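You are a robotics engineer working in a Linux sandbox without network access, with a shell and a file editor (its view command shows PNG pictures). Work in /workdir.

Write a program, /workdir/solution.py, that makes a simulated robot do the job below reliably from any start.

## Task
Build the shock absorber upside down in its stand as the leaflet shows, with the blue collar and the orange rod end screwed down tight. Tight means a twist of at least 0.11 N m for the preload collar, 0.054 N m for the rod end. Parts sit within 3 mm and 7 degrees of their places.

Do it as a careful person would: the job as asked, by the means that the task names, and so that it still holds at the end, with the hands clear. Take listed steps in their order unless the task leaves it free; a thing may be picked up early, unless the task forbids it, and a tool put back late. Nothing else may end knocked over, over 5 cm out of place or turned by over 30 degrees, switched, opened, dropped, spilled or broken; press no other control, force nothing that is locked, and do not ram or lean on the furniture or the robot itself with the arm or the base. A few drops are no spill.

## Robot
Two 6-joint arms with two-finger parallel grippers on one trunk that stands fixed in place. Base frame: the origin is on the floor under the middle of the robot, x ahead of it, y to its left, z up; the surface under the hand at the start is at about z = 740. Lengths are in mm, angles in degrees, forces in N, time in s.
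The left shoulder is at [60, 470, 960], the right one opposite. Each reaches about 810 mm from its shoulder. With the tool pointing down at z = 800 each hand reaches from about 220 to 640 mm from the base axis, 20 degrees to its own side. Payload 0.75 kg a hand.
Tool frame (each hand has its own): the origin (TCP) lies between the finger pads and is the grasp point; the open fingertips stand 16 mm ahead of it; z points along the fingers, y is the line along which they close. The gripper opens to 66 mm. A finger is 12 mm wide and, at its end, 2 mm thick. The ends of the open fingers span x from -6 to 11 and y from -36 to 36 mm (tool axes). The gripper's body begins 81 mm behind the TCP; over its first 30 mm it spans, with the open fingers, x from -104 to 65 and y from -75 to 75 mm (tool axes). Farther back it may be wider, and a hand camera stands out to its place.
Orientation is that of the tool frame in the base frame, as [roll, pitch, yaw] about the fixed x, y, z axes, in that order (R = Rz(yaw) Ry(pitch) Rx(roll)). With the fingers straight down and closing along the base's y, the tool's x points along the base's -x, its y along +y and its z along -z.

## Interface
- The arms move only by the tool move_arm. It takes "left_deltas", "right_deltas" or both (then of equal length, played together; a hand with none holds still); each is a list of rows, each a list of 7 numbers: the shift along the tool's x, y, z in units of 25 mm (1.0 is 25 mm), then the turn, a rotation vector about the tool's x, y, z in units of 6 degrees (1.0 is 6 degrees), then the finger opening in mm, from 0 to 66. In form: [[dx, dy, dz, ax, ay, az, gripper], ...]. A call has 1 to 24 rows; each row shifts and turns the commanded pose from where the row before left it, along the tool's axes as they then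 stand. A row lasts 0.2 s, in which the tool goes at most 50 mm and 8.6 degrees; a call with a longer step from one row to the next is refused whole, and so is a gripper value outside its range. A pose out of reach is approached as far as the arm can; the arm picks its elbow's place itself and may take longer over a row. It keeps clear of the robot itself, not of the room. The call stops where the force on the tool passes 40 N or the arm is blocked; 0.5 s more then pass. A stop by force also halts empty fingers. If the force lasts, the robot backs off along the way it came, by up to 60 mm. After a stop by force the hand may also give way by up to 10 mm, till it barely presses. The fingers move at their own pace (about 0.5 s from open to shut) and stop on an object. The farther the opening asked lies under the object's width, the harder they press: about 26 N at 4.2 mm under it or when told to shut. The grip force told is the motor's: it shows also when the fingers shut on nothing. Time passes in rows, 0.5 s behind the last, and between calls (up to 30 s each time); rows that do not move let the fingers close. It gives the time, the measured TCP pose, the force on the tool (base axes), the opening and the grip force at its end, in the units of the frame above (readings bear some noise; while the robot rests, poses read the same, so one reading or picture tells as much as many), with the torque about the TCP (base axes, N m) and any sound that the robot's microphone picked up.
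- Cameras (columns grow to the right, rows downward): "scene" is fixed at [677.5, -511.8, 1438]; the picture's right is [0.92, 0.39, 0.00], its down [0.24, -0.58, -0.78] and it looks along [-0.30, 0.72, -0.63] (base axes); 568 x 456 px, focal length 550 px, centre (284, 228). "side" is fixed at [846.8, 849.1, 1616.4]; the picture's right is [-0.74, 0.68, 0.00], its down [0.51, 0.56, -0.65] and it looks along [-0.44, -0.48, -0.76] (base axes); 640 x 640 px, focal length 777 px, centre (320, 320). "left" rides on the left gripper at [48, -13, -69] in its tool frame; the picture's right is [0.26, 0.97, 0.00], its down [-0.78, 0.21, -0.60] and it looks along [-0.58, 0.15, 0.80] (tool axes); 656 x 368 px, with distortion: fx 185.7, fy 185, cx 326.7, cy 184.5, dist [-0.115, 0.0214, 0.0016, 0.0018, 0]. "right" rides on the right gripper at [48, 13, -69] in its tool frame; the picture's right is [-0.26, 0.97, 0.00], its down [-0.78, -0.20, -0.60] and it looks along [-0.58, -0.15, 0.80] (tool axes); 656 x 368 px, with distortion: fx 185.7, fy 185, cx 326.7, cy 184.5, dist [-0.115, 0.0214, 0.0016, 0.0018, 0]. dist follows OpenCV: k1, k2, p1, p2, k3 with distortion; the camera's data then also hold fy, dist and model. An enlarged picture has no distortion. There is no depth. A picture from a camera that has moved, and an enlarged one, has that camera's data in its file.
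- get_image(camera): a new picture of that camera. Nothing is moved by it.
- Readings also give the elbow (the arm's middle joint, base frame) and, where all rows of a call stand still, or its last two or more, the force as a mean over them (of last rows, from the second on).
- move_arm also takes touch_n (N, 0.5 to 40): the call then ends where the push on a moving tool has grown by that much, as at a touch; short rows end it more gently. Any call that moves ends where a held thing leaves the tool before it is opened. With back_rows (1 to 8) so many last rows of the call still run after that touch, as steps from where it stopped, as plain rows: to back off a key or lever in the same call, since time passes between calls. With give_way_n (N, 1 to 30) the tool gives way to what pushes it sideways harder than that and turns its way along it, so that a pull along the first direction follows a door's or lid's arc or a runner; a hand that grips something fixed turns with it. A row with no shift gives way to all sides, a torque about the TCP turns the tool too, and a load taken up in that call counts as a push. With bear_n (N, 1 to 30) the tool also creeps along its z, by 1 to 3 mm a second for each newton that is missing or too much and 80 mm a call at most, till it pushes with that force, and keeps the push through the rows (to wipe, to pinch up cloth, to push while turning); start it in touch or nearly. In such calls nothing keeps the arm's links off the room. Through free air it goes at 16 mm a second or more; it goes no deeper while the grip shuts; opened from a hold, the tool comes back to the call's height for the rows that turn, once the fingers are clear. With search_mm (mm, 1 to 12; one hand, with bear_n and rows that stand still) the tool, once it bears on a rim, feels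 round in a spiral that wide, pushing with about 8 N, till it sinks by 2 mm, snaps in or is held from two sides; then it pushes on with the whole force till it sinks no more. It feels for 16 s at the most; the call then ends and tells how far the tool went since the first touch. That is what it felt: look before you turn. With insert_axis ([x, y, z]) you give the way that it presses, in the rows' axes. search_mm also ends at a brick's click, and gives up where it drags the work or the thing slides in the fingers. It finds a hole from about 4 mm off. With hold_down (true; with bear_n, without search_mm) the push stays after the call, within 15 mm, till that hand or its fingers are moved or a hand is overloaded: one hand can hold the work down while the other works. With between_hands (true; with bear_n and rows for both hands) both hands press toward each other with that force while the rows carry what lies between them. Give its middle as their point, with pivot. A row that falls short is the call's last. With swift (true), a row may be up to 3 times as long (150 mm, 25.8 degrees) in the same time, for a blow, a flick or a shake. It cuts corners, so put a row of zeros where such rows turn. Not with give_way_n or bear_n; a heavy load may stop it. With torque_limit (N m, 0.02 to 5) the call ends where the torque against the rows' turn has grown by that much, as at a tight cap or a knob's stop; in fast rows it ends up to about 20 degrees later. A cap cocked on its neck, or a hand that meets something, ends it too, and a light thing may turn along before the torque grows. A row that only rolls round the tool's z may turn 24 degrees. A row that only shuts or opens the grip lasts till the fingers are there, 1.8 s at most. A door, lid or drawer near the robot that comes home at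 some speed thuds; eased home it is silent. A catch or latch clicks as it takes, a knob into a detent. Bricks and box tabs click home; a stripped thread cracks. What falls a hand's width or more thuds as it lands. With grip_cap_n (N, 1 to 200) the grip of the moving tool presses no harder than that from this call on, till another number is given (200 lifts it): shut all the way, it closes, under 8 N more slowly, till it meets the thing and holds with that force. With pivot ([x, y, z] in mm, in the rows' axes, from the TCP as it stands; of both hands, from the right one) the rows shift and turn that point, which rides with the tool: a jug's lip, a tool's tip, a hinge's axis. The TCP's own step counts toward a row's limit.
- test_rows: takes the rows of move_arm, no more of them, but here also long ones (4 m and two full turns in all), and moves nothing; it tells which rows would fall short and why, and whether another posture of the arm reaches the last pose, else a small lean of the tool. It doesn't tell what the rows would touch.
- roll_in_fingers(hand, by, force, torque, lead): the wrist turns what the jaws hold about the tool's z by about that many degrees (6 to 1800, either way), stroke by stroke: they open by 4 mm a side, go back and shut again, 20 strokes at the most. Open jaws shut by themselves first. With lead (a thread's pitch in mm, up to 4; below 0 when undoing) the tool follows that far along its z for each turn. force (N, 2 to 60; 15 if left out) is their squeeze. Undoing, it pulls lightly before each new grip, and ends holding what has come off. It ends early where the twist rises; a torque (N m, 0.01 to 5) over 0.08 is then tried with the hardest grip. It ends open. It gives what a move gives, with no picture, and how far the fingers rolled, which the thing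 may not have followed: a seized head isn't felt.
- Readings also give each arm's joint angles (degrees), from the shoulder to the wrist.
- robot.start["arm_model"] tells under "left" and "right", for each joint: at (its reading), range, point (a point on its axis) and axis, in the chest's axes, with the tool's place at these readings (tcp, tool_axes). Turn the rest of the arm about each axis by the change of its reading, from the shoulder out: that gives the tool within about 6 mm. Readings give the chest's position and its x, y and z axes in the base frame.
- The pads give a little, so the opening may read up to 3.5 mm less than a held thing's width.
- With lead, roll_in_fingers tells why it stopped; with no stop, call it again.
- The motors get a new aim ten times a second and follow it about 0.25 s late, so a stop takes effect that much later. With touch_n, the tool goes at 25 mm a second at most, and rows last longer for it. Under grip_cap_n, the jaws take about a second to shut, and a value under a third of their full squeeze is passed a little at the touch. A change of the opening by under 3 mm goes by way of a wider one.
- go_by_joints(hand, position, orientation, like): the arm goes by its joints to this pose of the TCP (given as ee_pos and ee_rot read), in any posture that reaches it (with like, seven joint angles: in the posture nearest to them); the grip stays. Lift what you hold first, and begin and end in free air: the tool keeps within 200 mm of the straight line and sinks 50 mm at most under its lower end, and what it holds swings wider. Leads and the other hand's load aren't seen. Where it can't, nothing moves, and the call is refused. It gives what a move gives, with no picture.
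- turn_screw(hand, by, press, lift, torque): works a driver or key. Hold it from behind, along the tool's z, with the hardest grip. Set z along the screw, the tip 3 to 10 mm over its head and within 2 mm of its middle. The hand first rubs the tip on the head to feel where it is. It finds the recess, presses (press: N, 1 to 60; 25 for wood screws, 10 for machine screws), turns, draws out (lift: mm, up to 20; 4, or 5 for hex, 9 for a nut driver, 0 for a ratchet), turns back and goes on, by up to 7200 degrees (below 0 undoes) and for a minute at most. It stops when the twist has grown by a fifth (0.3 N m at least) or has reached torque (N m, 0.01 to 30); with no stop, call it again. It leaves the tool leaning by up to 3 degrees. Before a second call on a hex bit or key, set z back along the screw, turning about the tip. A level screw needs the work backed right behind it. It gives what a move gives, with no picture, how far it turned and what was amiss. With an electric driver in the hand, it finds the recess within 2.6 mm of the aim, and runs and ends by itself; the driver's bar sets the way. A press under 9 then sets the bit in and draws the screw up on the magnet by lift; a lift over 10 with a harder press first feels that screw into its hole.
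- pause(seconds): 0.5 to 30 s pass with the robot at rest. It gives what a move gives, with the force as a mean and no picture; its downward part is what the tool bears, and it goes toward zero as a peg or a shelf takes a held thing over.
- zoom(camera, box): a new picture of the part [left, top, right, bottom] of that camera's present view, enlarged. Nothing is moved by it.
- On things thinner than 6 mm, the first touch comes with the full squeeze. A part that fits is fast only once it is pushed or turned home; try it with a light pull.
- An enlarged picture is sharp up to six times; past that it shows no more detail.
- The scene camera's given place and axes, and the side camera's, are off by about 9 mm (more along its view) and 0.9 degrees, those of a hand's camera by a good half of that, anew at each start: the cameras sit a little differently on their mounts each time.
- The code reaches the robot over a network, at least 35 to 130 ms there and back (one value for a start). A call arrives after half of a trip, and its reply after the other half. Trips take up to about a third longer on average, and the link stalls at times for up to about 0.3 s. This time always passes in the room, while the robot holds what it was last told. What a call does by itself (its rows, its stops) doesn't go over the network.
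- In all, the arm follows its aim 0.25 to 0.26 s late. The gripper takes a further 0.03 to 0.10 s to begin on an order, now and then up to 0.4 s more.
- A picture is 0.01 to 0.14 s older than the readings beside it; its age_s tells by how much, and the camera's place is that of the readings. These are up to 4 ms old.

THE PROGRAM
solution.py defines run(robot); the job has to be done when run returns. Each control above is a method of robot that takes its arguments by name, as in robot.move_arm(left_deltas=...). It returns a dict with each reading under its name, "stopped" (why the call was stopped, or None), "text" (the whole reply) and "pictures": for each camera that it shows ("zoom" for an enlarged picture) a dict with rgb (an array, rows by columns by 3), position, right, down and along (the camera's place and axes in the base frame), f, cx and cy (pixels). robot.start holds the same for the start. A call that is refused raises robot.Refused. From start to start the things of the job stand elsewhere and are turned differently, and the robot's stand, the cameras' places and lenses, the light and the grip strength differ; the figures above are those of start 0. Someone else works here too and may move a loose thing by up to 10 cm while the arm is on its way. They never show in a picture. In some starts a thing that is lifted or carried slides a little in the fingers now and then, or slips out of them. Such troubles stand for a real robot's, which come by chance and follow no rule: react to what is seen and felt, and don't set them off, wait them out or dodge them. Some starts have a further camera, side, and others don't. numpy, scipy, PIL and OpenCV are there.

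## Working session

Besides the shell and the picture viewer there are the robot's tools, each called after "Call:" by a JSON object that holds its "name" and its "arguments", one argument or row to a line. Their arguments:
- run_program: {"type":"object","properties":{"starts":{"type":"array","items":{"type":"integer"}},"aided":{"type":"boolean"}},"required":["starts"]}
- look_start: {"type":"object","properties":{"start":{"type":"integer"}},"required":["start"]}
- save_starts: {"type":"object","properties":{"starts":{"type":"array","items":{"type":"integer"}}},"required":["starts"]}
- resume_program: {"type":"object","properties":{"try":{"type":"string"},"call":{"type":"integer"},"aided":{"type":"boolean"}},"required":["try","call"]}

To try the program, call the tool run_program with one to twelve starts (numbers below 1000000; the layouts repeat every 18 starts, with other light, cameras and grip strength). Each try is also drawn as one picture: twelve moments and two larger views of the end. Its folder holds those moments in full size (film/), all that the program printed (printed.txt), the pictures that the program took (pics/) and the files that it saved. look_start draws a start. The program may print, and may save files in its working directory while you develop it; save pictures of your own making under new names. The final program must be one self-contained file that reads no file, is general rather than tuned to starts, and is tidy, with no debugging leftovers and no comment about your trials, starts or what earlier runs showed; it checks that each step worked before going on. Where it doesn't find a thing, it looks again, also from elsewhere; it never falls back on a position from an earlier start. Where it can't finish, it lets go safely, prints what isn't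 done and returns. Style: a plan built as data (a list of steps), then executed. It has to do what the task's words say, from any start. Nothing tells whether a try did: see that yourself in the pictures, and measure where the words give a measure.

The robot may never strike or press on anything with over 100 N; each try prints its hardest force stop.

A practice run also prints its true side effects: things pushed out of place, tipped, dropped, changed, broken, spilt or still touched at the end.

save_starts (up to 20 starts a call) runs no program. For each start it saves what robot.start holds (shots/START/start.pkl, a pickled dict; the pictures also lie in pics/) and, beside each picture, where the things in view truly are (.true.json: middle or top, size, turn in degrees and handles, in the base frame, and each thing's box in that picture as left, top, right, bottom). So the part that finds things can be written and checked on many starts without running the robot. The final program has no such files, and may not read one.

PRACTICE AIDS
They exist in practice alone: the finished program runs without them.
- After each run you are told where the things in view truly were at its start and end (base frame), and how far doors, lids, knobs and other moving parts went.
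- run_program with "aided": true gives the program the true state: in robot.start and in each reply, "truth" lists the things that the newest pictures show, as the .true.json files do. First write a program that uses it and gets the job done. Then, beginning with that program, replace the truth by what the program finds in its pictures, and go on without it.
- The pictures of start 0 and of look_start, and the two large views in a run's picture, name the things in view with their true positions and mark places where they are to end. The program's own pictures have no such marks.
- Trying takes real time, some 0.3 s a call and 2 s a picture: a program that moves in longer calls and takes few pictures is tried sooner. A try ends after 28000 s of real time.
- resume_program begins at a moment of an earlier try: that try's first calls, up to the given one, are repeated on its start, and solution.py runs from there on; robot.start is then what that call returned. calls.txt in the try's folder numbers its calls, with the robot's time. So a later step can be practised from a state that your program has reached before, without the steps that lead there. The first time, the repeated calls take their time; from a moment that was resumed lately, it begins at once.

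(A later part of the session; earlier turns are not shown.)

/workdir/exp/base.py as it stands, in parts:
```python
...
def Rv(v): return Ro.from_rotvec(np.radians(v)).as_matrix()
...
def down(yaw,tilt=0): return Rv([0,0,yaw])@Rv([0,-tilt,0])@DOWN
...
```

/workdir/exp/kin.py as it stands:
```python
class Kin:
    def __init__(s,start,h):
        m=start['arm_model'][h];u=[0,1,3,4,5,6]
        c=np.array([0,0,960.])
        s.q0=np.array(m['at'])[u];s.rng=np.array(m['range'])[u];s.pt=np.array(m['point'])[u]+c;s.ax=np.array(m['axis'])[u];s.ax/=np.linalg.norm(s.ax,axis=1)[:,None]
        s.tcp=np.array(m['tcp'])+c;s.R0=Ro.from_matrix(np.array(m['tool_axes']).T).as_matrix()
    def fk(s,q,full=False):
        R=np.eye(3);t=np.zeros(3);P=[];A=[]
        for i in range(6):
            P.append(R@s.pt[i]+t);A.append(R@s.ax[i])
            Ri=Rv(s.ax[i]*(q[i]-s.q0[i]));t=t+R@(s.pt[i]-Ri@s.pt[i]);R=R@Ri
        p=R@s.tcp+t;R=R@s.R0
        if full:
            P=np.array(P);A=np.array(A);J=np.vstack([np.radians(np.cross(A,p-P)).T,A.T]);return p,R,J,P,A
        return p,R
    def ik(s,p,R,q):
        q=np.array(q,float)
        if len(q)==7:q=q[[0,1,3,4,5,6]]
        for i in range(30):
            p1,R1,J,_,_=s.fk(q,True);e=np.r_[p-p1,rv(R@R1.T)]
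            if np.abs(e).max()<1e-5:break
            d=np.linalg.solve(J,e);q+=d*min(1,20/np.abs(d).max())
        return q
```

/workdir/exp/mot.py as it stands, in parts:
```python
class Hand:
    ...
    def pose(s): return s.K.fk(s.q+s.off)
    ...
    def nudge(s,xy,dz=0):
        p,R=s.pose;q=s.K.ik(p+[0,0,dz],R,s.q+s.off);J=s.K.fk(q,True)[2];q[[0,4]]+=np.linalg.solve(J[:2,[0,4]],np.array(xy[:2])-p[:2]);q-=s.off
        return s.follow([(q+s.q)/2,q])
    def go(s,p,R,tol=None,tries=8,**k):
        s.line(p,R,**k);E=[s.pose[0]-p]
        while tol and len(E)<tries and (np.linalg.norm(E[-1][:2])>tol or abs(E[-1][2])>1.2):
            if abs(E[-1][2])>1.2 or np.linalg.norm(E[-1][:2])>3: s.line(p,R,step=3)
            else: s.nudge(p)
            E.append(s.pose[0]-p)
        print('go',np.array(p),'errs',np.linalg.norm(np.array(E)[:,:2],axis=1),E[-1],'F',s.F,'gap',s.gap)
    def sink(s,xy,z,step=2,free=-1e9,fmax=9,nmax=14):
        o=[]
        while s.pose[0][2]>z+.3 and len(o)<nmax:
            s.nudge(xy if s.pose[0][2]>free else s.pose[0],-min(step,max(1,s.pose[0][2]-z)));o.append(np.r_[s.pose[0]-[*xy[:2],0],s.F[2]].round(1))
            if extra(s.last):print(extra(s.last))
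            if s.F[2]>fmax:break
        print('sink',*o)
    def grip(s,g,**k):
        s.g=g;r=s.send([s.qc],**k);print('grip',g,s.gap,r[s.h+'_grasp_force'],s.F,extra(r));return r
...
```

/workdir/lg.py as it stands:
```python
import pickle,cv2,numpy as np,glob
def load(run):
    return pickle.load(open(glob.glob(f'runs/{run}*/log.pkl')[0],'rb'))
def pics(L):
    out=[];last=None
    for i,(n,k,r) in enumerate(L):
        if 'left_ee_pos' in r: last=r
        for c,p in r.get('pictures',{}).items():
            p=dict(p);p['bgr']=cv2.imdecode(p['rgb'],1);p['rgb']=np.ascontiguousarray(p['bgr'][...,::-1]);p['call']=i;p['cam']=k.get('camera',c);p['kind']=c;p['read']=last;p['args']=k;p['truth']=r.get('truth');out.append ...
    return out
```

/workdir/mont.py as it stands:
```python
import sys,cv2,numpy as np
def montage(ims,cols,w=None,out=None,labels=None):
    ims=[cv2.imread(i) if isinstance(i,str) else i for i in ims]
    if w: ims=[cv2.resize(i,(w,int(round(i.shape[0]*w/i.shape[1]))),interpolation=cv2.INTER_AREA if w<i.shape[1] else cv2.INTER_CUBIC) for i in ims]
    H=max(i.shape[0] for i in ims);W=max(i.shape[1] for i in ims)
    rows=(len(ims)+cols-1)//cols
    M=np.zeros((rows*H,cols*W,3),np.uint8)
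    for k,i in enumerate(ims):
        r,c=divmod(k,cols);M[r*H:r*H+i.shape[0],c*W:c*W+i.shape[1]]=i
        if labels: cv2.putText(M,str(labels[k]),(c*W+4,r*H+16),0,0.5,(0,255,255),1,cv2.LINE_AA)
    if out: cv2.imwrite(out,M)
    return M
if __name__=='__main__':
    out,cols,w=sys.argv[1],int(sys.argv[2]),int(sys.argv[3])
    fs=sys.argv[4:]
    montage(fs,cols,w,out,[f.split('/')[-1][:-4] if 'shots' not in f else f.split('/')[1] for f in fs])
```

```bash
cd /workdir && tail -5 runs/012_start30/calls.txt && ls v start0/pics && python3 -c "
import json
d=json.load(open('shots/12/pics/000_scene.true.json')) if __import__('os').path.exists('shots/12/pics/000_scene.true.json') else None
print(json.dumps(d)[:3000])"; ls shots/12 shots/12/pics
```

```text
157 199.5 s move_arm
158 200.2 s move_arm
159 201.0 s move_arm
160 201.8 s move_arm
161 202.6 s move_arm
start0/pics:
000_left.json
000_left.png
000_right.json
000_right.png
000_scene.json
000_scene.png
000_side.json
000_side.png

v:
a.jpg
b.jpg
{"time_s": 0.0, "things": [{"name": "shock stand", "centre": [455.0, 183.0, 755.0], "size": [96.0, 72.0, 30.0], "yaw": -172.0, "tilt": 0, "foot_top_z": [740.0, 770.0], "box": [303, 208, 324, 230]}, {"name": "shock body", "centre": [478.0, 29.0, 804.0], "size": [24.0, 24.0, 115.0], "yaw": -91.0, "tilt": 0, "foot_top_z": [746.0, 861.0], "box": [349, 209, 360, 228]}, {"name": "bump stop", "centre": [333.0, 49.0, 745.0], "size": [14.0, 14.0, 11.0], "yaw": -152.0, "tilt": 0, "foot_top_z": [740.0, 751.0]}, {"name": "coil spring", "centre": [314.0, -24.0, 772.0], "size": [26.0, 26.0, 64.0], "yaw": -140.0, "tilt": 0, "foot_top_z": [740.0, 804.0], "box": [349, 256, 361, 271]}, {"name": "spring seat", "centre": [389.0, -69.0, 752.0], "size": [29.0, 28.0, 12.0], "yaw": -27.0, "tilt": 0, "foot_top_z":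 [746.0, 758.0], "box": [367, 250, 376, 258]}, {"name": "preload collar", "centre": [362.0, 112.0, 744.0], "size": [32.0, 32.0, 9.0], "yaw": -65.0, "tilt": 0, "foot_top_z": [740.0, 749.0], "box": [318, 239, 326, 247]}, {"name": "rod end", "centre": [508.0, 90.0, 753.0], "size": [16.0, 12.0, 27.0], "yaw": 162.0, "tilt": 0, "foot_top_z": [740.0, 767.0]}, {"name": "shock parts holder", "centre": [446.0, -20.0, 751.0], "size": [176.0, 116.0, 21.0], "yaw": -91.0, "tilt": 0, "foot_top_z": [740.0, 761.0], "box": [335, 221, 387, 260]}, {"name": "throttle lever", "centre": [590.0, -71.0, 796.0], "moves": "slides", "axis": [1.0, 0.07, 0.0], "now": -0.0, "shut_open": [-22.0, 22.0]}, {"name": "transmitter power switch", "centre": [578.0, -108.0, 780.0], "moves": "turns", "axis": [-0.07, 1.0, 0.0], "pivot": [578.0, -108.0, 778.0], "now": -12.0, "shut_open": [-12.0, 12.0]}, {"name": "steering wheel", "centre": [596.0, -155.0, 789.0], "handles": [[596.0, -155.0, 790.0]], "moves": "turns", "axis": [0.0, 0.0, 1.0], "pivot": [596.0, -155.0, 785.0], "now": -0.0, "shut_open": [-35.0, 35.0]}, {"name": "transmitter battery", "centre": [613.0, -105.0, 786.0], "size": [41.0, 23.0, 16.0], "yaw": -86.0, "tilt": 0, "foot_top_z": [778.0, 794.0], "box": [389, 209, 400, 215]}, {"name": "lamp board jig", "centre": [585.0, 40.0, 749.0], "size": [90.0, 60.0, 17.0], "yaw": -90.0, "tilt": 0, "foot_top_z": [740.0, 757.0], "box": [344, 201, 363, 218]}, {"name": "radio transmitter", "centre": [607.0, -114.0, 788.0], "size": [159.0, 128.0, 97.0], "yaw": -86.0, "tilt": 0, "foot_top_z": [740.0, 837.0], "box": [373, 196, 417, 235]}, {"name": "leaflet", "centre": [392.0, 552.0, 873.0], "size": [420.0, 193.0, 265.0], "yaw": -88.0, "tilt": 0, "foot_top_z": [740.0, 1005.0], "box": [178, 132, 283, 233]}, {"name": "lamp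 lead", "centre": [650.0, 3.0, 744.0], "corners": [[678.0, 14.0, 741.0], [680.0, 22.0, 741.0], [613.0, 5.0, 753.0], [613.0, 5.0, 753.0]], "top_z": 753.0}]}
shots/12:
pics
start.pkl

shots/12/pics:
000_left.json
000_left.png
000_left.true.json
000_right.json
000_right.png
000_right.true.json
000_scene.json
000_scene.png
000_scene.true.json
000_side.json
000_side.png
000_side.true.json
```

View /workdir/runs/012_start30/film.png

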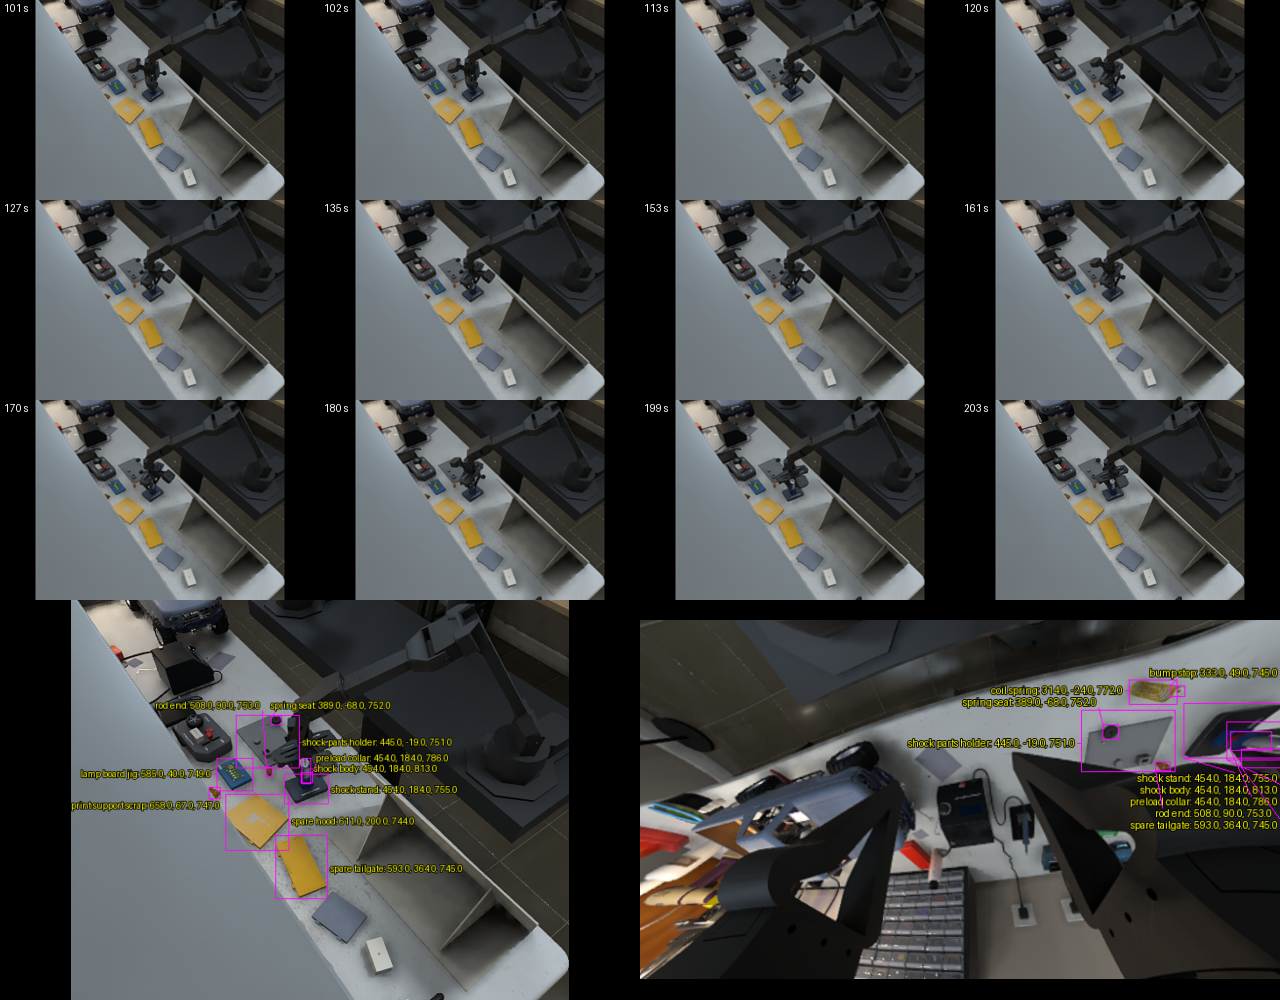

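```bash
cd /workdir
cat > exp/e7.py <<'E'
def main(robot):
    robot.start=dict(robot.start);robot.start['pictures']=robot.get_image(camera='scene')['pictures']
    L=Hand(robot,'left');L.off=np.array([-1.26,.28,-.48,2.37,1.57,0]);L.g=0;Rr=Hand(robot,'right')
    N=('shock body','shock stand','bump stop')
    S=np.array([454,184,0.]);Z=np.array([0,0,1.])
    def hz(): robot.zoom(camera='left',box=[227,110,427,222])
    def side(X):
        p=robot.get_image(camera='right')['pictures']['right'];d=np.array(X)-p['position'];z=d@p['along'];u=p['cx']+p['f']*(d@p['right'])/z;v=p['cy']+p['f']*(d@p['down'])/z
        r=robot.zoom(camera='right',box=[int(u-55),int(v-40),int(u+55),int(v+40)])
        for t in r.get('truth',[]):
            if t['name'] in N: print('   T',len(robot.log)-1,t['name'],t['centre'],t['yaw'],t['tilt'])
    L.grip(46);R=L.pose[1];L.go(S+Z*920,R,step=10)
    Rr.go([380,-30,940],down(70,70))
    side(S+Z*830)
    R=down(-40);C=np.array([333,49,0.]);L.g=34
    L.go(C+Z*920,R);L.go(C+Z*780,R);hz();L.go(C+Z*758,R,tol=.6,step=5);hz();L.grip(0);hz()
    L.go(C+Z*910,R);hz();L.go(S+Z*910,R,tol=1);hz()
    L.go(S+Z*893,R,tol=.5,step=5);hz();side(S+Z*850)
    L.sink(S,872,step=2,free=884);hz();side(S+Z*850)
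    L.sink(S,840,step=3,free=884);hz();side(S+Z*850)
E
cat exp/base.py exp/kin.py exp/mot.py exp/e7.py > solution.py
```

```text
(no output)
```

Call:
{"name": "resume_program", "arguments": {
  "try": "012_start30",
  "call": 161,
  "aided": true
}}

```text
start 30: the program ran to its end; ended at 257 s after 47 calls; force stops 0; side effects: sh body is still touched; picture: runs/013_start30/film.png
truly, at the start (base frame, mm): shock stand middle [455.0, 183.0, 755.0], turned -172.0 degrees; shock body middle [478.0, 29.0, 804.0], turned -91.0 degrees; bump stop middle [333.0, 49.0, 745.0], turned -152.0 degrees; coil spring middle [314.0, -24.0, 772.0], turned -140.0 degrees; spring seat middle [389.0, -69.0, 752.0], turned -27.0 degrees; preload collar middle [362.0, 112.0, 744.0], turned -65.0 degrees; rod end middle [508.0, 90.0, 753.0], turned 162.0 degrees; shock parts holder middle [446.0, -20.0, 751.0], turned -91.0 degrees; throttle lever middle [590.0, -71.0, 796.0], slid to -0.0 (shut -22.0, open 22.0); transmitter power switch middle [578.0, -108.0, 780.0], turned to -12.0 degrees (shut -12.0, open 12.0); steering wheel middle [596.0, -155.0, 789.0], turned to -0.0 degrees (shut -35.0, open 35.0); transmitter battery middle [613.0, -105.0, 786.0], turned -86.0 degrees; radio transmitter middle [607.0, -114.0, 788.0], turned -86.0 degrees; lamp board jig middle [585.0, 40.0, 749.0], turned -90.0 degrees; leaflet middle [392.0, 552.0, 873.0], turned -88.0 degrees; soldering iron middle [652.0, -265.0, 788.0], turned -90.0 degrees
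truly, at the end (base frame, mm): shock stand middle [454.0, 184.0, 755.0], turned 173.0 degrees; shock body middle [455.0, 183.0, 813.0], turned 170.0 degrees; bump stop middle [383.0, 121.0, 745.0], turned -178.0 degrees; coil spring middle [314.0, -24.0, 772.0], turned -140.0 degrees; spring seat middle [389.0, -68.0, 752.0], turned -26.0 degrees; preload collar middle [454.0, 184.0, 785.0], turned -76.0 degrees; rod end middle [508.0, 90.0, 753.0], turned 162.0 degrees; shock parts holder middle [445.0, -19.0, 751.0], turned -90.0 degrees; spare hood middle [611.0, 200.0, 744.0], turned -77.0 degrees; lamp board jig middle [585.0, 40.0, 749.0], turned -90.0 degrees; throttle lever middle [590.0, -71.0, 796.0], slid to -0.0 (shut -22.0, open 22.0); spare tailgate middle [593.0, 364.0, 745.0], turned -101.0 degrees; transmitter power switch middle [578.0, -108.0, 780.0], turned to -12.0 degrees (shut -12.0, open 12.0); print support scrap middle [658.0, 67.0, 747.0], turned -60.0 degrees; print support scrap middle [690.0, 89.0, 745.0], turned -90.0 degrees; transmitter battery middle [613.0, -105.0, 786.0], turned -86.0 degrees
truly, parts that move: throttle lever slides from -22 (shut) to 22 (open) mm: -0 at the start, -0 to -0 on the way, -0 at the end; transmitter power switch turns from -12 (shut) to 12 (open) degrees: -12 at the start, -12 to -12 on the way, -12 at the end; steering wheel turns from -35 (shut) to 35 (open) degrees: -0 at the start, -0 to -0 on the way, -0 at the end; right tow shackle turns from 0 (shut) to 100 (open) degrees: 0 at the start, 0 to 0 on the way, 0 at the end
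grip 46 46.1 0.0 [ 5.27 -4.09 -2.39] []
go [454. 184. 920.] errs [1.25] [-1.05  0.68  1.68] F [ 0.38 -0.08 -3.67] gap 46.1
go [380 -30 940] errs [2.52] [ 2.5  0.3 -5.3] F [-3.21 -2.84  1.87] gap 66.1
   T 6 shock stand [454.0, 184.0, 755.0] 173.0 0
   T 6 shock body [454.0, 184.0, 813.0] 170.0 0
   T 6 bump stop [333.0, 49.0, 745.0] -152.0 0
go [333.  49. 920.] errs [5.26] [-3.87  3.56 -1.8 ] F [-4.47  7.56 -1.17] gap 34.0
go [333.  49. 780.] errs [6.79] [ 3.81 -5.62  6.51] F [-1.44  0.12  8.53] gap 34.0
go [333.  49. 758.] errs [4.65 4.11 1.74 0.14] [ 0.1  -0.1   0.68] F [-0.26  1.06 -1.69] gap 34.0
grip 0 0.0 19.7 [-1.2   2.02 -1.63] []
STOP stopped in row 7 (left hand): the arm was blocked (hand on the other arm); the commanded pose is now the measured one
go [333.  49. 910.] errs [19.8] [-11.44  16.15 -98.4 ] F [ 2.5 -5.3 -0.2] gap 0.0
go [454. 184. 910.] errs [6.39 5.1  4.73 1.76 1.12 1.43 0.57] [0.12 0.55 0.05] F [ 7.71 -5.88 -0.45] gap 0.0
go [454. 184. 893.] errs [2.58 2.4  1.54 1.03 1.52 1.15 0.4 ] [-0.2   0.34  0.02] F [-0.25  0.72 -3.39] gap 0.0
   T 36 shock stand [454.0, 184.0, 755.0] 173.0 0
   T 36 shock body [454.0, 184.0, 813.0] 170.0 0
   T 36 bump stop [383.0, 121.0, 745.0] -178.0 0
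['stops so far: 1']
['stops so far: 1']
['stops so far: 1']
['stops so far: 1']
sink [  0.3  -0.  893.    2.1] [ -0.8   0.6 888.6   2.4] [ -0.8   0.4 885.2   4.3] [  0.2  -0.2 885.4   9.3]
   T 43 shock stand [454.0, 184.0, 755.0] 173.0 0
   T 43 shock body [454.0, 184.0, 813.0] 170.0 1
   T 43 bump stop [383.0, 121.0, 745.0] -178.0 0
['stops so far: 1']
sink [  1.8  -1.1 885.3  13.5]
   T 47 shock stand [454.0, 184.0, 755.0] 173.0 0
   T 47 shock body [455.0, 183.0, 813.0] 170.0 2
   T 47 bump stop [383.0, 121.0, 745.0] -178.0 0
```

```bash
cd /workdir && cat > exp/e7.py <<'E'
def main(robot):
    robot.start=dict(robot.start);robot.start['pictures']=robot.get_image(camera='scene')['pictures']
    L=Hand(robot,'left');L.off=np.array([-1.26,.28,-.48,2.37,1.57,0]);L.g=0;Rr=Hand(robot,'right')
    N=('shock body','shock stand','bump stop')
    S=np.array([454,184,0.]);Z=np.array([0,0,1.])
    def hz(): robot.zoom(camera='left',box=[227,110,427,222])
    def side(X):
        p=robot.get_image(camera='right')['pictures']['right'];d=np.array(X)-p['position'];z=d@p['along'];u=p['cx']+p['f']*(d@p['right'])/z;v=p['cy']+p['f']*(d@p['down'])/z
        r=robot.zoom(camera='right',box=[int(u-55),int(v-50),int(u+55),int(v+50)])
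        for t in r.get('truth',[]):
            if t['name'] in N: print('   T',len(robot.log)-1,t['name'],t['centre'],t['yaw'],t['tilt'])
    L.grip(46);R=L.pose[1];L.go(S+Z*920,R,step=10)
    R=down(-40);C=np.array([333,49,0.]);L.g=34
    L.go(C+Z*920,R);L.go(C+Z*780,R);hz();L.go(C+Z*758,R,tol=.6,step=5);hz();L.grip(0);hz()
    L.go(C+Z*910,R);hz();R=down(0);L.go(S+Z*910,R,tol=1);hz()
    Rr.go([400,20,870],down(70,75))
    L.go(S+Z*893,R,tol=.5,step=5);hz();side(S+Z*850)
    L.sink(S,872,step=2,free=884);hz();side(S+Z*850)
    L.sink(S,840,step=3,free=884);hz();side(S+Z*850)
E
cat exp/base.py exp/kin.py exp/mot.py exp/e7.py > solution.py
```

```text
(no output)
```

Call:
{"name": "resume_program", "arguments": {
  "try": "012_start30",
  "call": 161,
  "aided": true
}}

```text
start 30: the program ran to its end; ended at 259 s after 48 calls; force stops 0; side effects: sh body is still touched; picture: runs/014_start30/film.png
truly, at the start (base frame, mm): shock stand middle [455.0, 183.0, 755.0], turned -172.0 degrees; shock body middle [478.0, 29.0, 804.0], turned -91.0 degrees; bump stop middle [333.0, 49.0, 745.0], turned -152.0 degrees; coil spring middle [314.0, -24.0, 772.0], turned -140.0 degrees; spring seat middle [389.0, -69.0, 752.0], turned -27.0 degrees; preload collar middle [362.0, 112.0, 744.0], turned -65.0 degrees; rod end middle [508.0, 90.0, 753.0], turned 162.0 degrees; shock parts holder middle [446.0, -20.0, 751.0], turned -91.0 degrees; throttle lever middle [590.0, -71.0, 796.0], slid to -0.0 (shut -22.0, open 22.0); transmitter power switch middle [578.0, -108.0, 780.0], turned to -12.0 degrees (shut -12.0, open 12.0); steering wheel middle [596.0, -155.0, 789.0], turned to -0.0 degrees (shut -35.0, open 35.0); transmitter battery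 middle [613.0, -105.0, 786.0], turned -86.0 degrees; radio transmitter middle [607.0, -114.0, 788.0], turned -86.0 degrees; lamp board jig middle [585.0, 40.0, 749.0], turned -90.0 degrees; leaflet middle [392.0, 552.0, 873.0], turned -88.0 degrees; soldering iron middle [652.0, -265.0, 788.0], turned -90.0 degrees
truly, at the end (base frame, mm): shock stand middle [454.0, 184.0, 755.0], turned 173.0 degrees; shock body middle [454.0, 184.0, 813.0], turned 170.0 degrees; bump stop middle [382.0, 122.0, 745.0], turned 179.0 degrees; coil spring middle [314.0, -24.0, 772.0], turned -140.0 degrees; spring seat middle [389.0, -68.0, 752.0], turned -26.0 degrees; preload collar middle [454.0, 184.0, 785.0], turned -77.0 degrees; rod end middle [508.0, 90.0, 753.0], turned 162.0 degrees; spare hood middle [611.0, 200.0, 744.0], turned -77.0 degrees; shock parts holder middle [445.0, -19.0, 751.0], turned -90.0 degrees; lamp board jig middle [585.0, 40.0, 749.0], turned -90.0 degrees; spare tailgate middle [593.0, 364.0, 745.0], turned -101.0 degrees; print support scrap middle [658.0, 67.0, 747.0], turned -60.0 degrees; transmitter power switch middle [578.0, -108.0, 780.0], turned to -12.0 degrees (shut -12.0, open 12.0); throttle lever middle [590.0, -71.0, 796.0], slid to -0.0 (shut -22.0, open 22.0); print support scrap middle [690.0, 89.0, 745.0], turned -90.0 degrees; steering wheel middle [596.0, -155.0, 789.0], turned to -0.0 degrees (shut -35.0, open 35.0)
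truly, parts that move: throttle lever slides from -22 (shut) to 22 (open) mm: -0 at the start, -0 to -0 on the way, -0 at the end; transmitter power switch turns from -12 (shut) to 12 (open) degrees: -12 at the start, -12 to -12 on the way, -12 at the end; steering wheel turns from -35 (shut) to 35 (open) degrees: -0 at the start, -0 to -0 on the way, -0 at the end; temperature dial turns from 0 (shut) to 240 (open) degrees: 0 at the start, 0 to 0 on the way, 0 at the end
grip 46 46.1 0.0 [ 5.19 -4.03 -2.43] []
go [454. 184. 920.] errs [1.03] [-0.85  0.58  2.29] F [ 0.62 -0.23 -3.54] gap 46.1
go [333.  49. 920.] errs [6.15] [-2.12  5.78 -2.12] F [-4.33  7.41 -1.11] gap 34.0
go [333.  49. 780.] errs [5.22] [ 5.21 -0.34  2.05] F [ 0.87 -1.68  1.91] gap 34.0
go [333.  49. 758.] errs [3.49 3.37 0.25 0.47] [-0.24  0.41 -0.45] F [-0.02  0.11 -4.06] gap 34.0
grip 0 0.0 19.8 [-0.28  0.36 -3.91] []
go [333.  49. 910.] errs [0.55] [ 0.12 -0.53  3.28] F [ 0.18 -0.17 -3.38] gap 0.0
go [454. 184. 910.] errs [0.62 2.2  1.28 1.6  1.57 1.12 0.74] [ 0.54 -0.5  -0.5 ] F [ 7.72 -5.8  -0.3 ] gap 0.0
go [400  20 870] errs [149.55] [ -56.9 -138.3   60.7] F [-3.1 -4.   1.8] gap 66.1
go [454. 184. 893.] errs [1.93 2.22 1.01 1.09 1.2  0.8  0.83 0.18] [-0.18 -0.03  1.97] F [ 6.32 -4.32 -1.09] gap 0.0
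   T 35 shock stand [454.0, 184.0, 755.0] 173.0 0
   T 35 shock body [454.0, 184.0, 813.0] 170.0 0
   T 35 bump stop [382.0, 122.0, 745.0] 179.0 0
sink [ -1.5   0.9 893.    1. ] [ -0.3   0.1 891.7   2.2] [ -0.5   0.2 889.    1.9] [  0.6  -0.7 886.9   2.2] [  1.3  -1.2 885.2   8.2] [  0.8  -0.8 885.2  10.2]
   T 44 shock stand [454.0, 184.0, 755.0] 173.0 0
   T 44 shock body [454.0, 184.0, 813.0] 170.0 0
   T 44 bump stop [382.0, 122.0, 745.0] 179.0 0
sink [  1.   -0.8 885.1  12.3]
   T 48 shock stand [454.0, 184.0, 755.0] 173.0 0
   T 48 shock body [454.0, 184.0, 813.0] 170.0 0
   T 48 bump stop [382.0, 122.0, 745.0] 179.0 0
```

```bash
cd /workdir && cat show.py && python3 show.py 014_start30 3 420 0:9 && python3 -c "
import pickle
s=pickle.load(open('shots/12/start.pkl','rb'))
import pprint
pprint.pprint(s['arm_model'],width=200,compact=True)"
```

```text
import sys
from lg import *
from mont import montage
run=sorted(glob.glob(f'runs/{sys.argv[1]}*/log.pkl'))[-1] if not sys.argv[1].endswith('/') else f'runs/{sys.argv[1]}log.pkl'
P=[p for p in pics(pickle.load(open(run,'rb'))) if p['call']>0]
cols,w=int(sys.argv[2]),int(sys.argv[3])
if len(sys.argv)>4: P=eval('P['+sys.argv[4]+']') if ':' in sys.argv[4] else [p for p in P if p['call'] in eval('['+sys.argv[4]+']')]
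print(run,len(P))
montage([p['bgr'] for p in P],cols,w,'v/a.jpg',[f"{p['call']} {p['cam']}" for p in P])
runs/014_start30/log.pkl 9
{'left': {'at': [31.49, 4.0, 0.0, 82.42, 0.09, 94.4, 31.41],
          'axis': [[0.0, 0.0, -1.0], [0.5224, 0.8527, 0.0], [0.0, 0.0, 0.0], [0.5224, 0.8527, 0.0], [-0.851, 0.5214, -0.0624], [0.5225, 0.8526, -0.0016], [0.0131, -0.0062, 0.9999]],
          'point': [[60.0, 470.0, -48.0], [60.0, 470.0, 0.0], [60.0, 470.0, 0.0], [128.5, 428.0, 295.1], [298.7, 323.7, 307.6], [383.8, 271.6, 313.8], [382.5, 272.3, 209.1]],
          'range': [[-175.0, 175.0], [-104.0, 70.0], [0.0, 0.0], [2.0, 178.0], [-175.0, 175.0], [-105.0, 126.0], [-175.0, 175.0]],
          'slides': [False, False, False, False, False, False, False],
          'tcp': [381.3, 272.8, 114.1],
          'tool_axes': [[-0.9999, 0.0008, 0.0123], [0.0008, 1.0, 0.0062], [-0.0123, 0.0062, -0.9999]]},
 'right': {'at': [56.02, 35.57, 0.0, 53.36, 0.24, 92.04, 55.68],
           'axis': [[0.0, 0.0, 1.0], [-0.8292, 0.559, 0.0], [0.0, 0.0, 0.0], [-0.8292, 0.559, 0.0], [0.5589, 0.829, 0.0187], [-0.8292, 0.5589, 0.0043], [-0.0129, -0.0116, -0.9999]],
           'point': [[60.0, -470.0, -48.1], [60.0, -470.0, 0.0], [60.0, -470.0, 0.0], [184.6, -285.1, 209.4], [296.4, -119.3, 213.1], [352.3, -36.4, 215.0], [350.9, -37.6, 110.3]],
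           'range': [[-175.0, 175.0], [-104.0, 70.0], [0.0, 0.0], [2.0, 178.0], [-175.0, 175.0], [-105.0, 126.0], [-175.0, 175.0]],
           'slides': [False, False, False, False, False, False, False],
           'tcp': [349.8, -38.7, 15.3],
           'tool_axes': [[-0.9999, -0.0052, 0.0122], [-0.0053, 0.9999, -0.0115], [-0.0121, -0.0116, -0.9999]]}}
```

View /workdir/v/a.jpg

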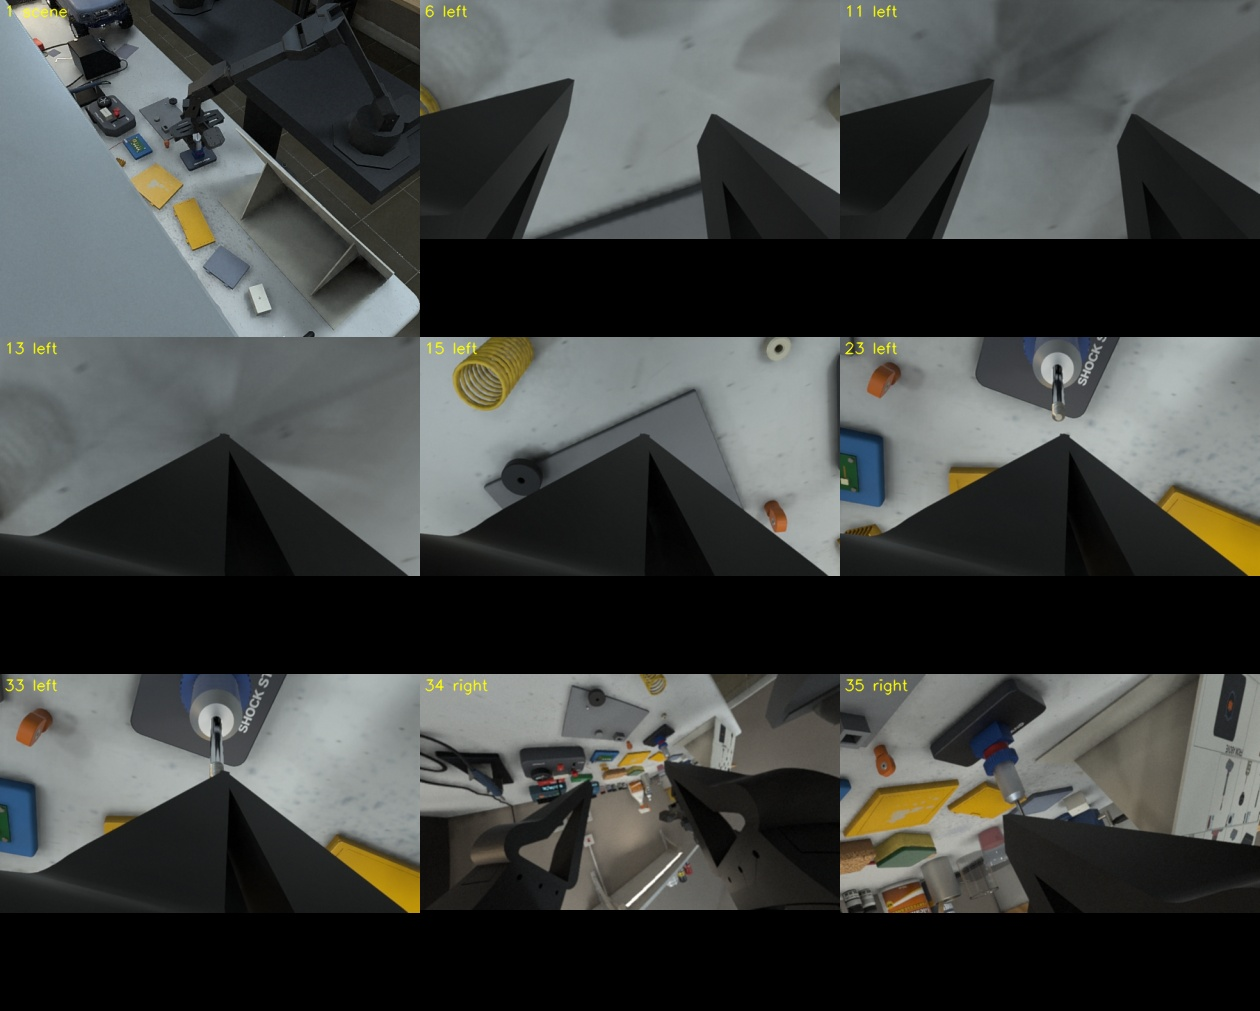

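```bash
cd /workdir && cat > exp/h7.py <<'E'
Z=np.array([0,0,1.])
N=('shock body','shock stand','bump stop')
def setup(r):
    global robot,L,Rr
    robot=r
    robot.start=dict(robot.start);robot.start['pictures']=robot.get_image(camera='scene')['pictures']
    L=Hand(robot,'left');L.off=np.array([-1.26,.28,-.48,2.37,1.57,0]);L.g=0 if robot.start['left_grasp_force']>5 else min(66,L.gap);Rr=Hand(robot,'right')
def tell(r):
    for t in r.get('truth',[]):
        if t['name'] in N: print('   T',len(robot.log)-1,t['name'],t['centre'],t['yaw'],t['tilt'])
    return {t['name']:t for t in r.get('truth',[])}
def hz(): return robot.zoom(camera='left',box=[227,110,427,222])
def side(X):
    p,R=Rr.pose;c=p+R@[48,13,-69];d=R.T@(np.array(X)-c);z=d@[-.58,-.15,.8];u=326.7+185*(d@[-.26,.97,0])/z;v=184.5+185*(d@[-.78,-.2,-.6])/z
    return tell(robot.zoom(camera='right',box=[int(u-55),int(v-50),int(u+55),int(v+50)]))
def pick(name,z,R,g,up=920):
    L.g=g
    for k in range(2):
        T={t['name']:t for t in robot.get_image(camera='left')['truth']};C=np.array(T[name]['centre'])*[1,1,0]
        L.go(C+Z*(920,z+60)[k],R)
    T={t['name']:t for t in hz()['truth']};C=np.array(T[name]['centre'])*[1,1,0];print(T[name])
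    L.go(C+Z*(z+22),R,tol=1);hz();L.go(C+Z*z,R,tol=.6,step=5);hz();L.grip(0);hz();L.go(C+Z*up,R);hz()
E
cat > exp/e7.py <<'E'
def main(r):
    setup(r)
    S=np.array([454,184,0.])
    L.grip(46);R=L.pose[1];L.go(S+Z*920,R,step=10)
    R=down(-40);L.go([333,49,920],R);L.go([333,49,800],R)
    pick('bump stop',758,R,34,910)
    R=down(0);L.go(S+Z*910,R,tol=1);hz()
    Rr.go([400,-20,830],down(75,35))
    L.go(S+Z*893,R,tol=.5,step=5);hz();side(S+Z*850)
    L.sink(S,872,step=2,free=884);hz();side(S+Z*850)
    L.sink(S,840,step=3,free=884);hz();side(S+Z*850)
E
cat exp/base.py exp/kin.py exp/mot.py exp/h7.py exp/e7.py > solution.py
```

```text
(no output)
```

Call:
{"name": "resume_program", "arguments": {
  "try": "012_start30",
  "call": 161,
  "aided": true
}}

```text
start 30: the program ran to its end; ended at 267 s after 52 calls; force stops 0; side effects: sh stop is still touched; picture: runs/015_start30/film.png
truly, at the start (base frame, mm): shock stand middle [455.0, 183.0, 755.0], turned -172.0 degrees; shock body middle [478.0, 29.0, 804.0], turned -91.0 degrees; bump stop middle [333.0, 49.0, 745.0], turned -152.0 degrees; coil spring middle [314.0, -24.0, 772.0], turned -140.0 degrees; spring seat middle [389.0, -69.0, 752.0], turned -27.0 degrees; preload collar middle [362.0, 112.0, 744.0], turned -65.0 degrees; rod end middle [508.0, 90.0, 753.0], turned 162.0 degrees; shock parts holder middle [446.0, -20.0, 751.0], turned -91.0 degrees; throttle lever middle [590.0, -71.0, 796.0], slid to -0.0 (shut -22.0, open 22.0); transmitter power switch middle [578.0, -108.0, 780.0], turned to -12.0 degrees (shut -12.0, open 12.0); steering wheel middle [596.0, -155.0, 789.0], turned to -0.0 degrees (shut -35.0, open 35.0); transmitter battery middle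 [613.0, -105.0, 786.0], turned -86.0 degrees; radio transmitter middle [607.0, -114.0, 788.0], turned -86.0 degrees; lamp board jig middle [585.0, 40.0, 749.0], turned -90.0 degrees; leaflet middle [392.0, 552.0, 873.0], turned -88.0 degrees; soldering iron middle [652.0, -265.0, 788.0], turned -90.0 degrees
truly, at the end (base frame, mm): shock stand middle [454.0, 184.0, 755.0], turned 173.0 degrees; shock body middle [453.0, 185.0, 813.0], turned 173.0 degrees; bump stop middle [453.0, 185.0, 832.0], turned -145.0 degrees; coil spring middle [314.0, -24.0, 772.0], turned -140.0 degrees; spring seat middle [389.0, -68.0, 752.0], turned -26.0 degrees; preload collar middle [453.0, 185.0, 785.0], turned -74.0 degrees; rod end middle [508.0, 90.0, 753.0], turned 162.0 degrees; shock parts holder middle [445.0, -19.0, 751.0], turned -90.0 degrees; spare hood middle [611.0, 200.0, 744.0], turned -77.0 degrees; throttle lever middle [590.0, -71.0, 796.0], slid to -0.0 (shut -22.0, open 22.0); transmitter power switch middle [578.0, -108.0, 780.0], turned to -12.0 degrees (shut -12.0, open 12.0); lamp board jig middle [585.0, 40.0, 749.0], turned -90.0 degrees; radio transmitter middle [607.0, -114.0, 788.0], turned -86.0 degrees; transmitter battery middle [613.0, -105.0, 786.0], turned -86.0 degrees; steering wheel middle [596.0, -155.0, 789.0], turned to -0.0 degrees (shut -35.0, open 35.0); spare tailgate middle [593.0, 364.0, 745.0], turned -101.0 degrees
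truly, parts that move: throttle lever slides from -22 (shut) to 22 (open) mm: -0 at the start, -0 to -0 on the way, -0 at the end; transmitter power switch turns from -12 (shut) to 12 (open) degrees: -12 at the start, -12 to -12 on the way, -12 at the end; steering wheel turns from -35 (shut) to 35 (open) degrees: -0 at the start, -0 to -0 on the way, -0 at the end; temperature dial turns from 0 (shut) to 240 (open) degrees: 0 at the start, 0 to 0 on the way, 0 at the end
grip 46 46.1 0.0 [ 5.19 -4.03 -2.43] []
go [454. 184. 920.] errs [1.03] [-0.85  0.58  2.29] F [ 0.62 -0.23 -3.54] gap 46.1
go [333  49 920] errs [6.34] [-1.52  6.16 -1.69] F [-3.76  6.42 -0.8 ] gap 46.1
go [333  49 800] errs [3.55] [ 3.45 -0.85  1.49] F [ 0.95 -1.8   2.  ] gap 46.1
go [371. 106. 920.] errs [4.16] [-1.52 -3.87 -0.84] F [ 0.06  0.13 -3.35] gap 34.0
go [382. 122. 818.] errs [1.64] [-1.62  0.22  2.55] F [ 0.86 -1.12  1.88] gap 34.0
{'name': 'bump stop', 'centre': [382.0, 122.0, 745.0], 'size': [14.0, 14.0, 11.0], 'yaw': 179.0, 'tilt': 0, 'foot_top_z': [740.0, 751.0]}
go [382. 122. 780.] errs [1.49 1.15 0.27] [-0.2  -0.18 -0.95] F [-1.28  1.42 -2.72] gap 34.0
go [382. 122. 758.] errs [2.1  0.24 1.78 0.57] [ 0.46  0.34 -0.24] F [ 5.07 -5.57 -3.72] gap 34.0
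grip 0 12.8 25.9 [ 2.34 -2.57 -1.25] []
go [382. 122. 910.] errs [1.63] [-1.51 -0.62  0.31] F [ 0.28 -0.1  -3.79] gap 12.8
go [454. 184. 910.] errs [1.49 0.96] [ 0.25 -0.93 -0.75] F [ 0.8  -0.5   2.29] gap 12.8
go [400 -20 830] errs [4.47] [-3.4 -2.9 -5.9] F [-3.95 -3.98  1.73] gap 66.1
go [454. 184. 893.] errs [2.56 2.22 0.52 1.83 0.84 0.4 ] [ 0.31 -0.25  0.62] F [-0.54  0.9  -2.9 ] gap 12.8
   T 35 shock stand [454.0, 184.0, 755.0] 173.0 0
   T 35 shock body [454.0, 184.0, 813.0] 170.0 0
   T 35 bump stop [456.0, 184.0, 882.0] -145.0 0
sink [ -1.    0.7 890.5   2.4] [ -1.3   1.  888.    2.4] [ -1.    0.6 882.9   3.1] [ -1.1   0.8 879.    5.6] [ -1.9   1.3 875.3   2.7] [ -2.4   1.6 871.7   2. ]
   T 43 shock stand [454.0, 184.0, 755.0] 173.0 0
   T 43 shock body [453.0, 185.0, 813.0] 170.0 1
   T 43 bump stop [453.0, 186.0, 860.0] -145.0 0
sink [ -2.5   1.8 866.    2.3] [ -3.5   2.4 859.9   2.6] [ -4.1   3.  854.5   2.7] [ -5.2   3.7 849.1   3.5] [ -5.5   4.2 845.    5. ] [ -4.3   3.1 843.5   7.9] [ -2.4   1.5 842.6  10.7]
   T 52 shock stand [454.0, 184.0, 755.0] 173.0 0
   T 52 shock body [453.0, 185.0, 813.0] 173.0 1
   T 52 bump stop [453.0, 185.0, 832.0] -145.0 0
```

```bash
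cd /workdir && python3 show.py 015_start30 3 440 4:
```

```text
runs/015_start30/log.pkl 11
```

View /workdir/v/a.jpg

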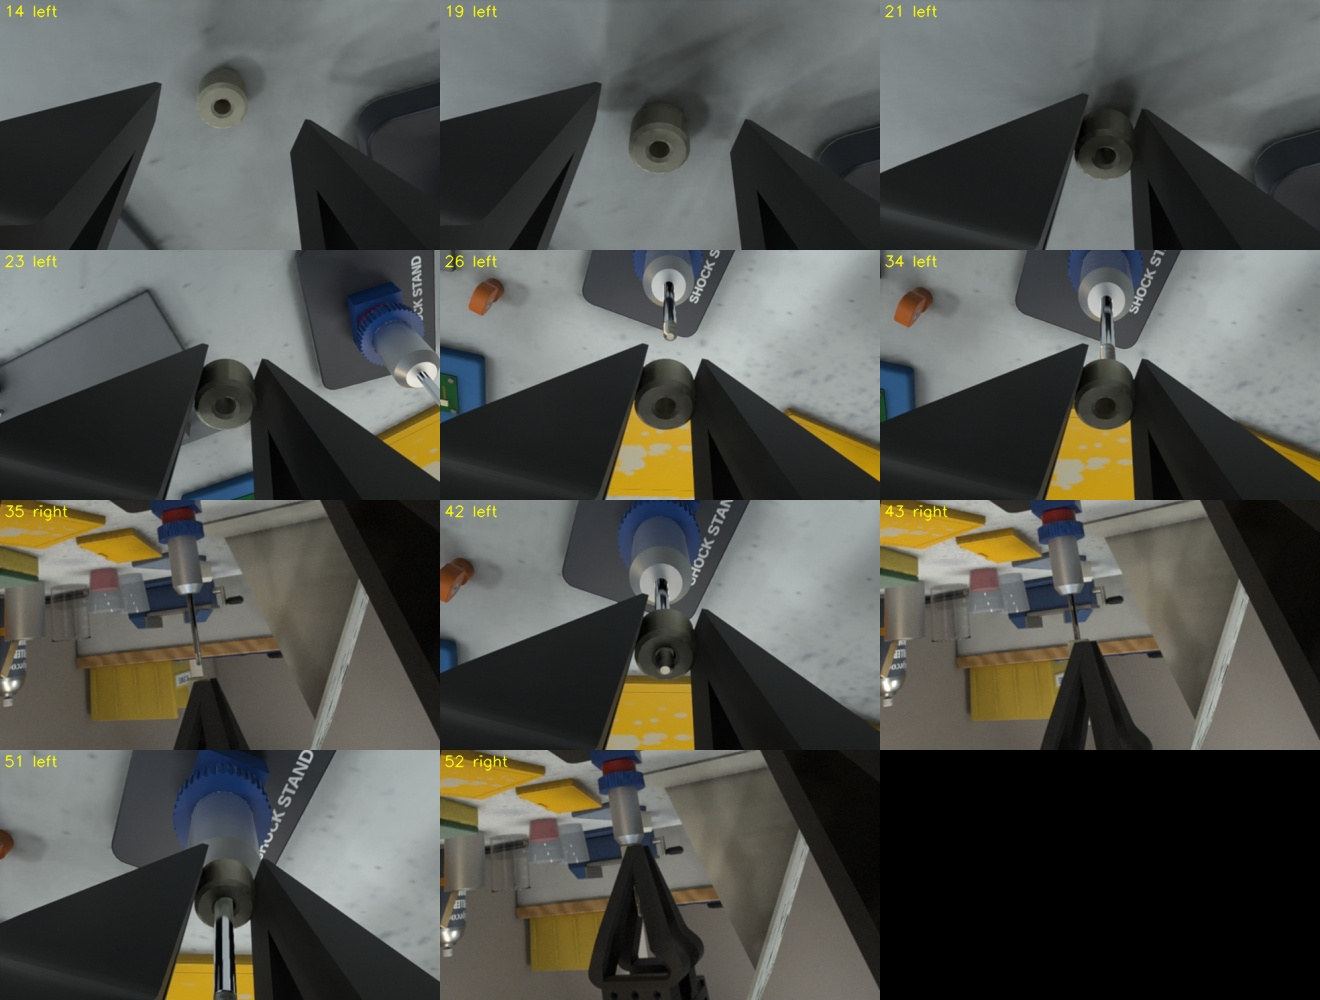

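```bash
cd /workdir && tail -1 runs/015_start30/calls.txt; cat > exp/e8.py <<'E'
def main(r):
    global N
    setup(r)
    S=np.array([454,184,0.])
    L.nudge(S,4);L.grip(30);R=L.pose[1];L.go(S+Z*920,R,step=10);side(S+Z*850)
    Rr.go([250,-300,950],down(45))
    N=('shock body','shock stand','coil spring')
    R=down(-40)
    pick('coil spring',800,R,46,950)
    R=down(0);L.go(S+Z*940,R,tol=1);hz()
    Rr.go([400,-20,830],down(75,35))
    side(S+Z*870)
    L.sink(S,900,step=5,free=800);hz();side(S+Z*850)
    L.sink(S,840,step=5,free=800);hz();side(S+Z*850)
    L.nudge(S,4);L.grip(40);L.go(S+Z*920,R,step=10);side(S+Z*850);hz()
    Rr.go([250,-300,950],down(45))
    N=('shock body','coil spring','spring seat')
    R=down(-58,18)
    pick('spring seat',766,R,46,920)
    R=Rv([0,0,58])@R;L.go(S+Z*910,R,tol=1);hz()
    Rr.go([400,-20,830],down(75,35))
    side(S+Z*870)
E
cat exp/base.py exp/kin.py exp/mot.py exp/h7.py exp/e8.py > solution.py
```

```text
213 267.1 s zoom
```

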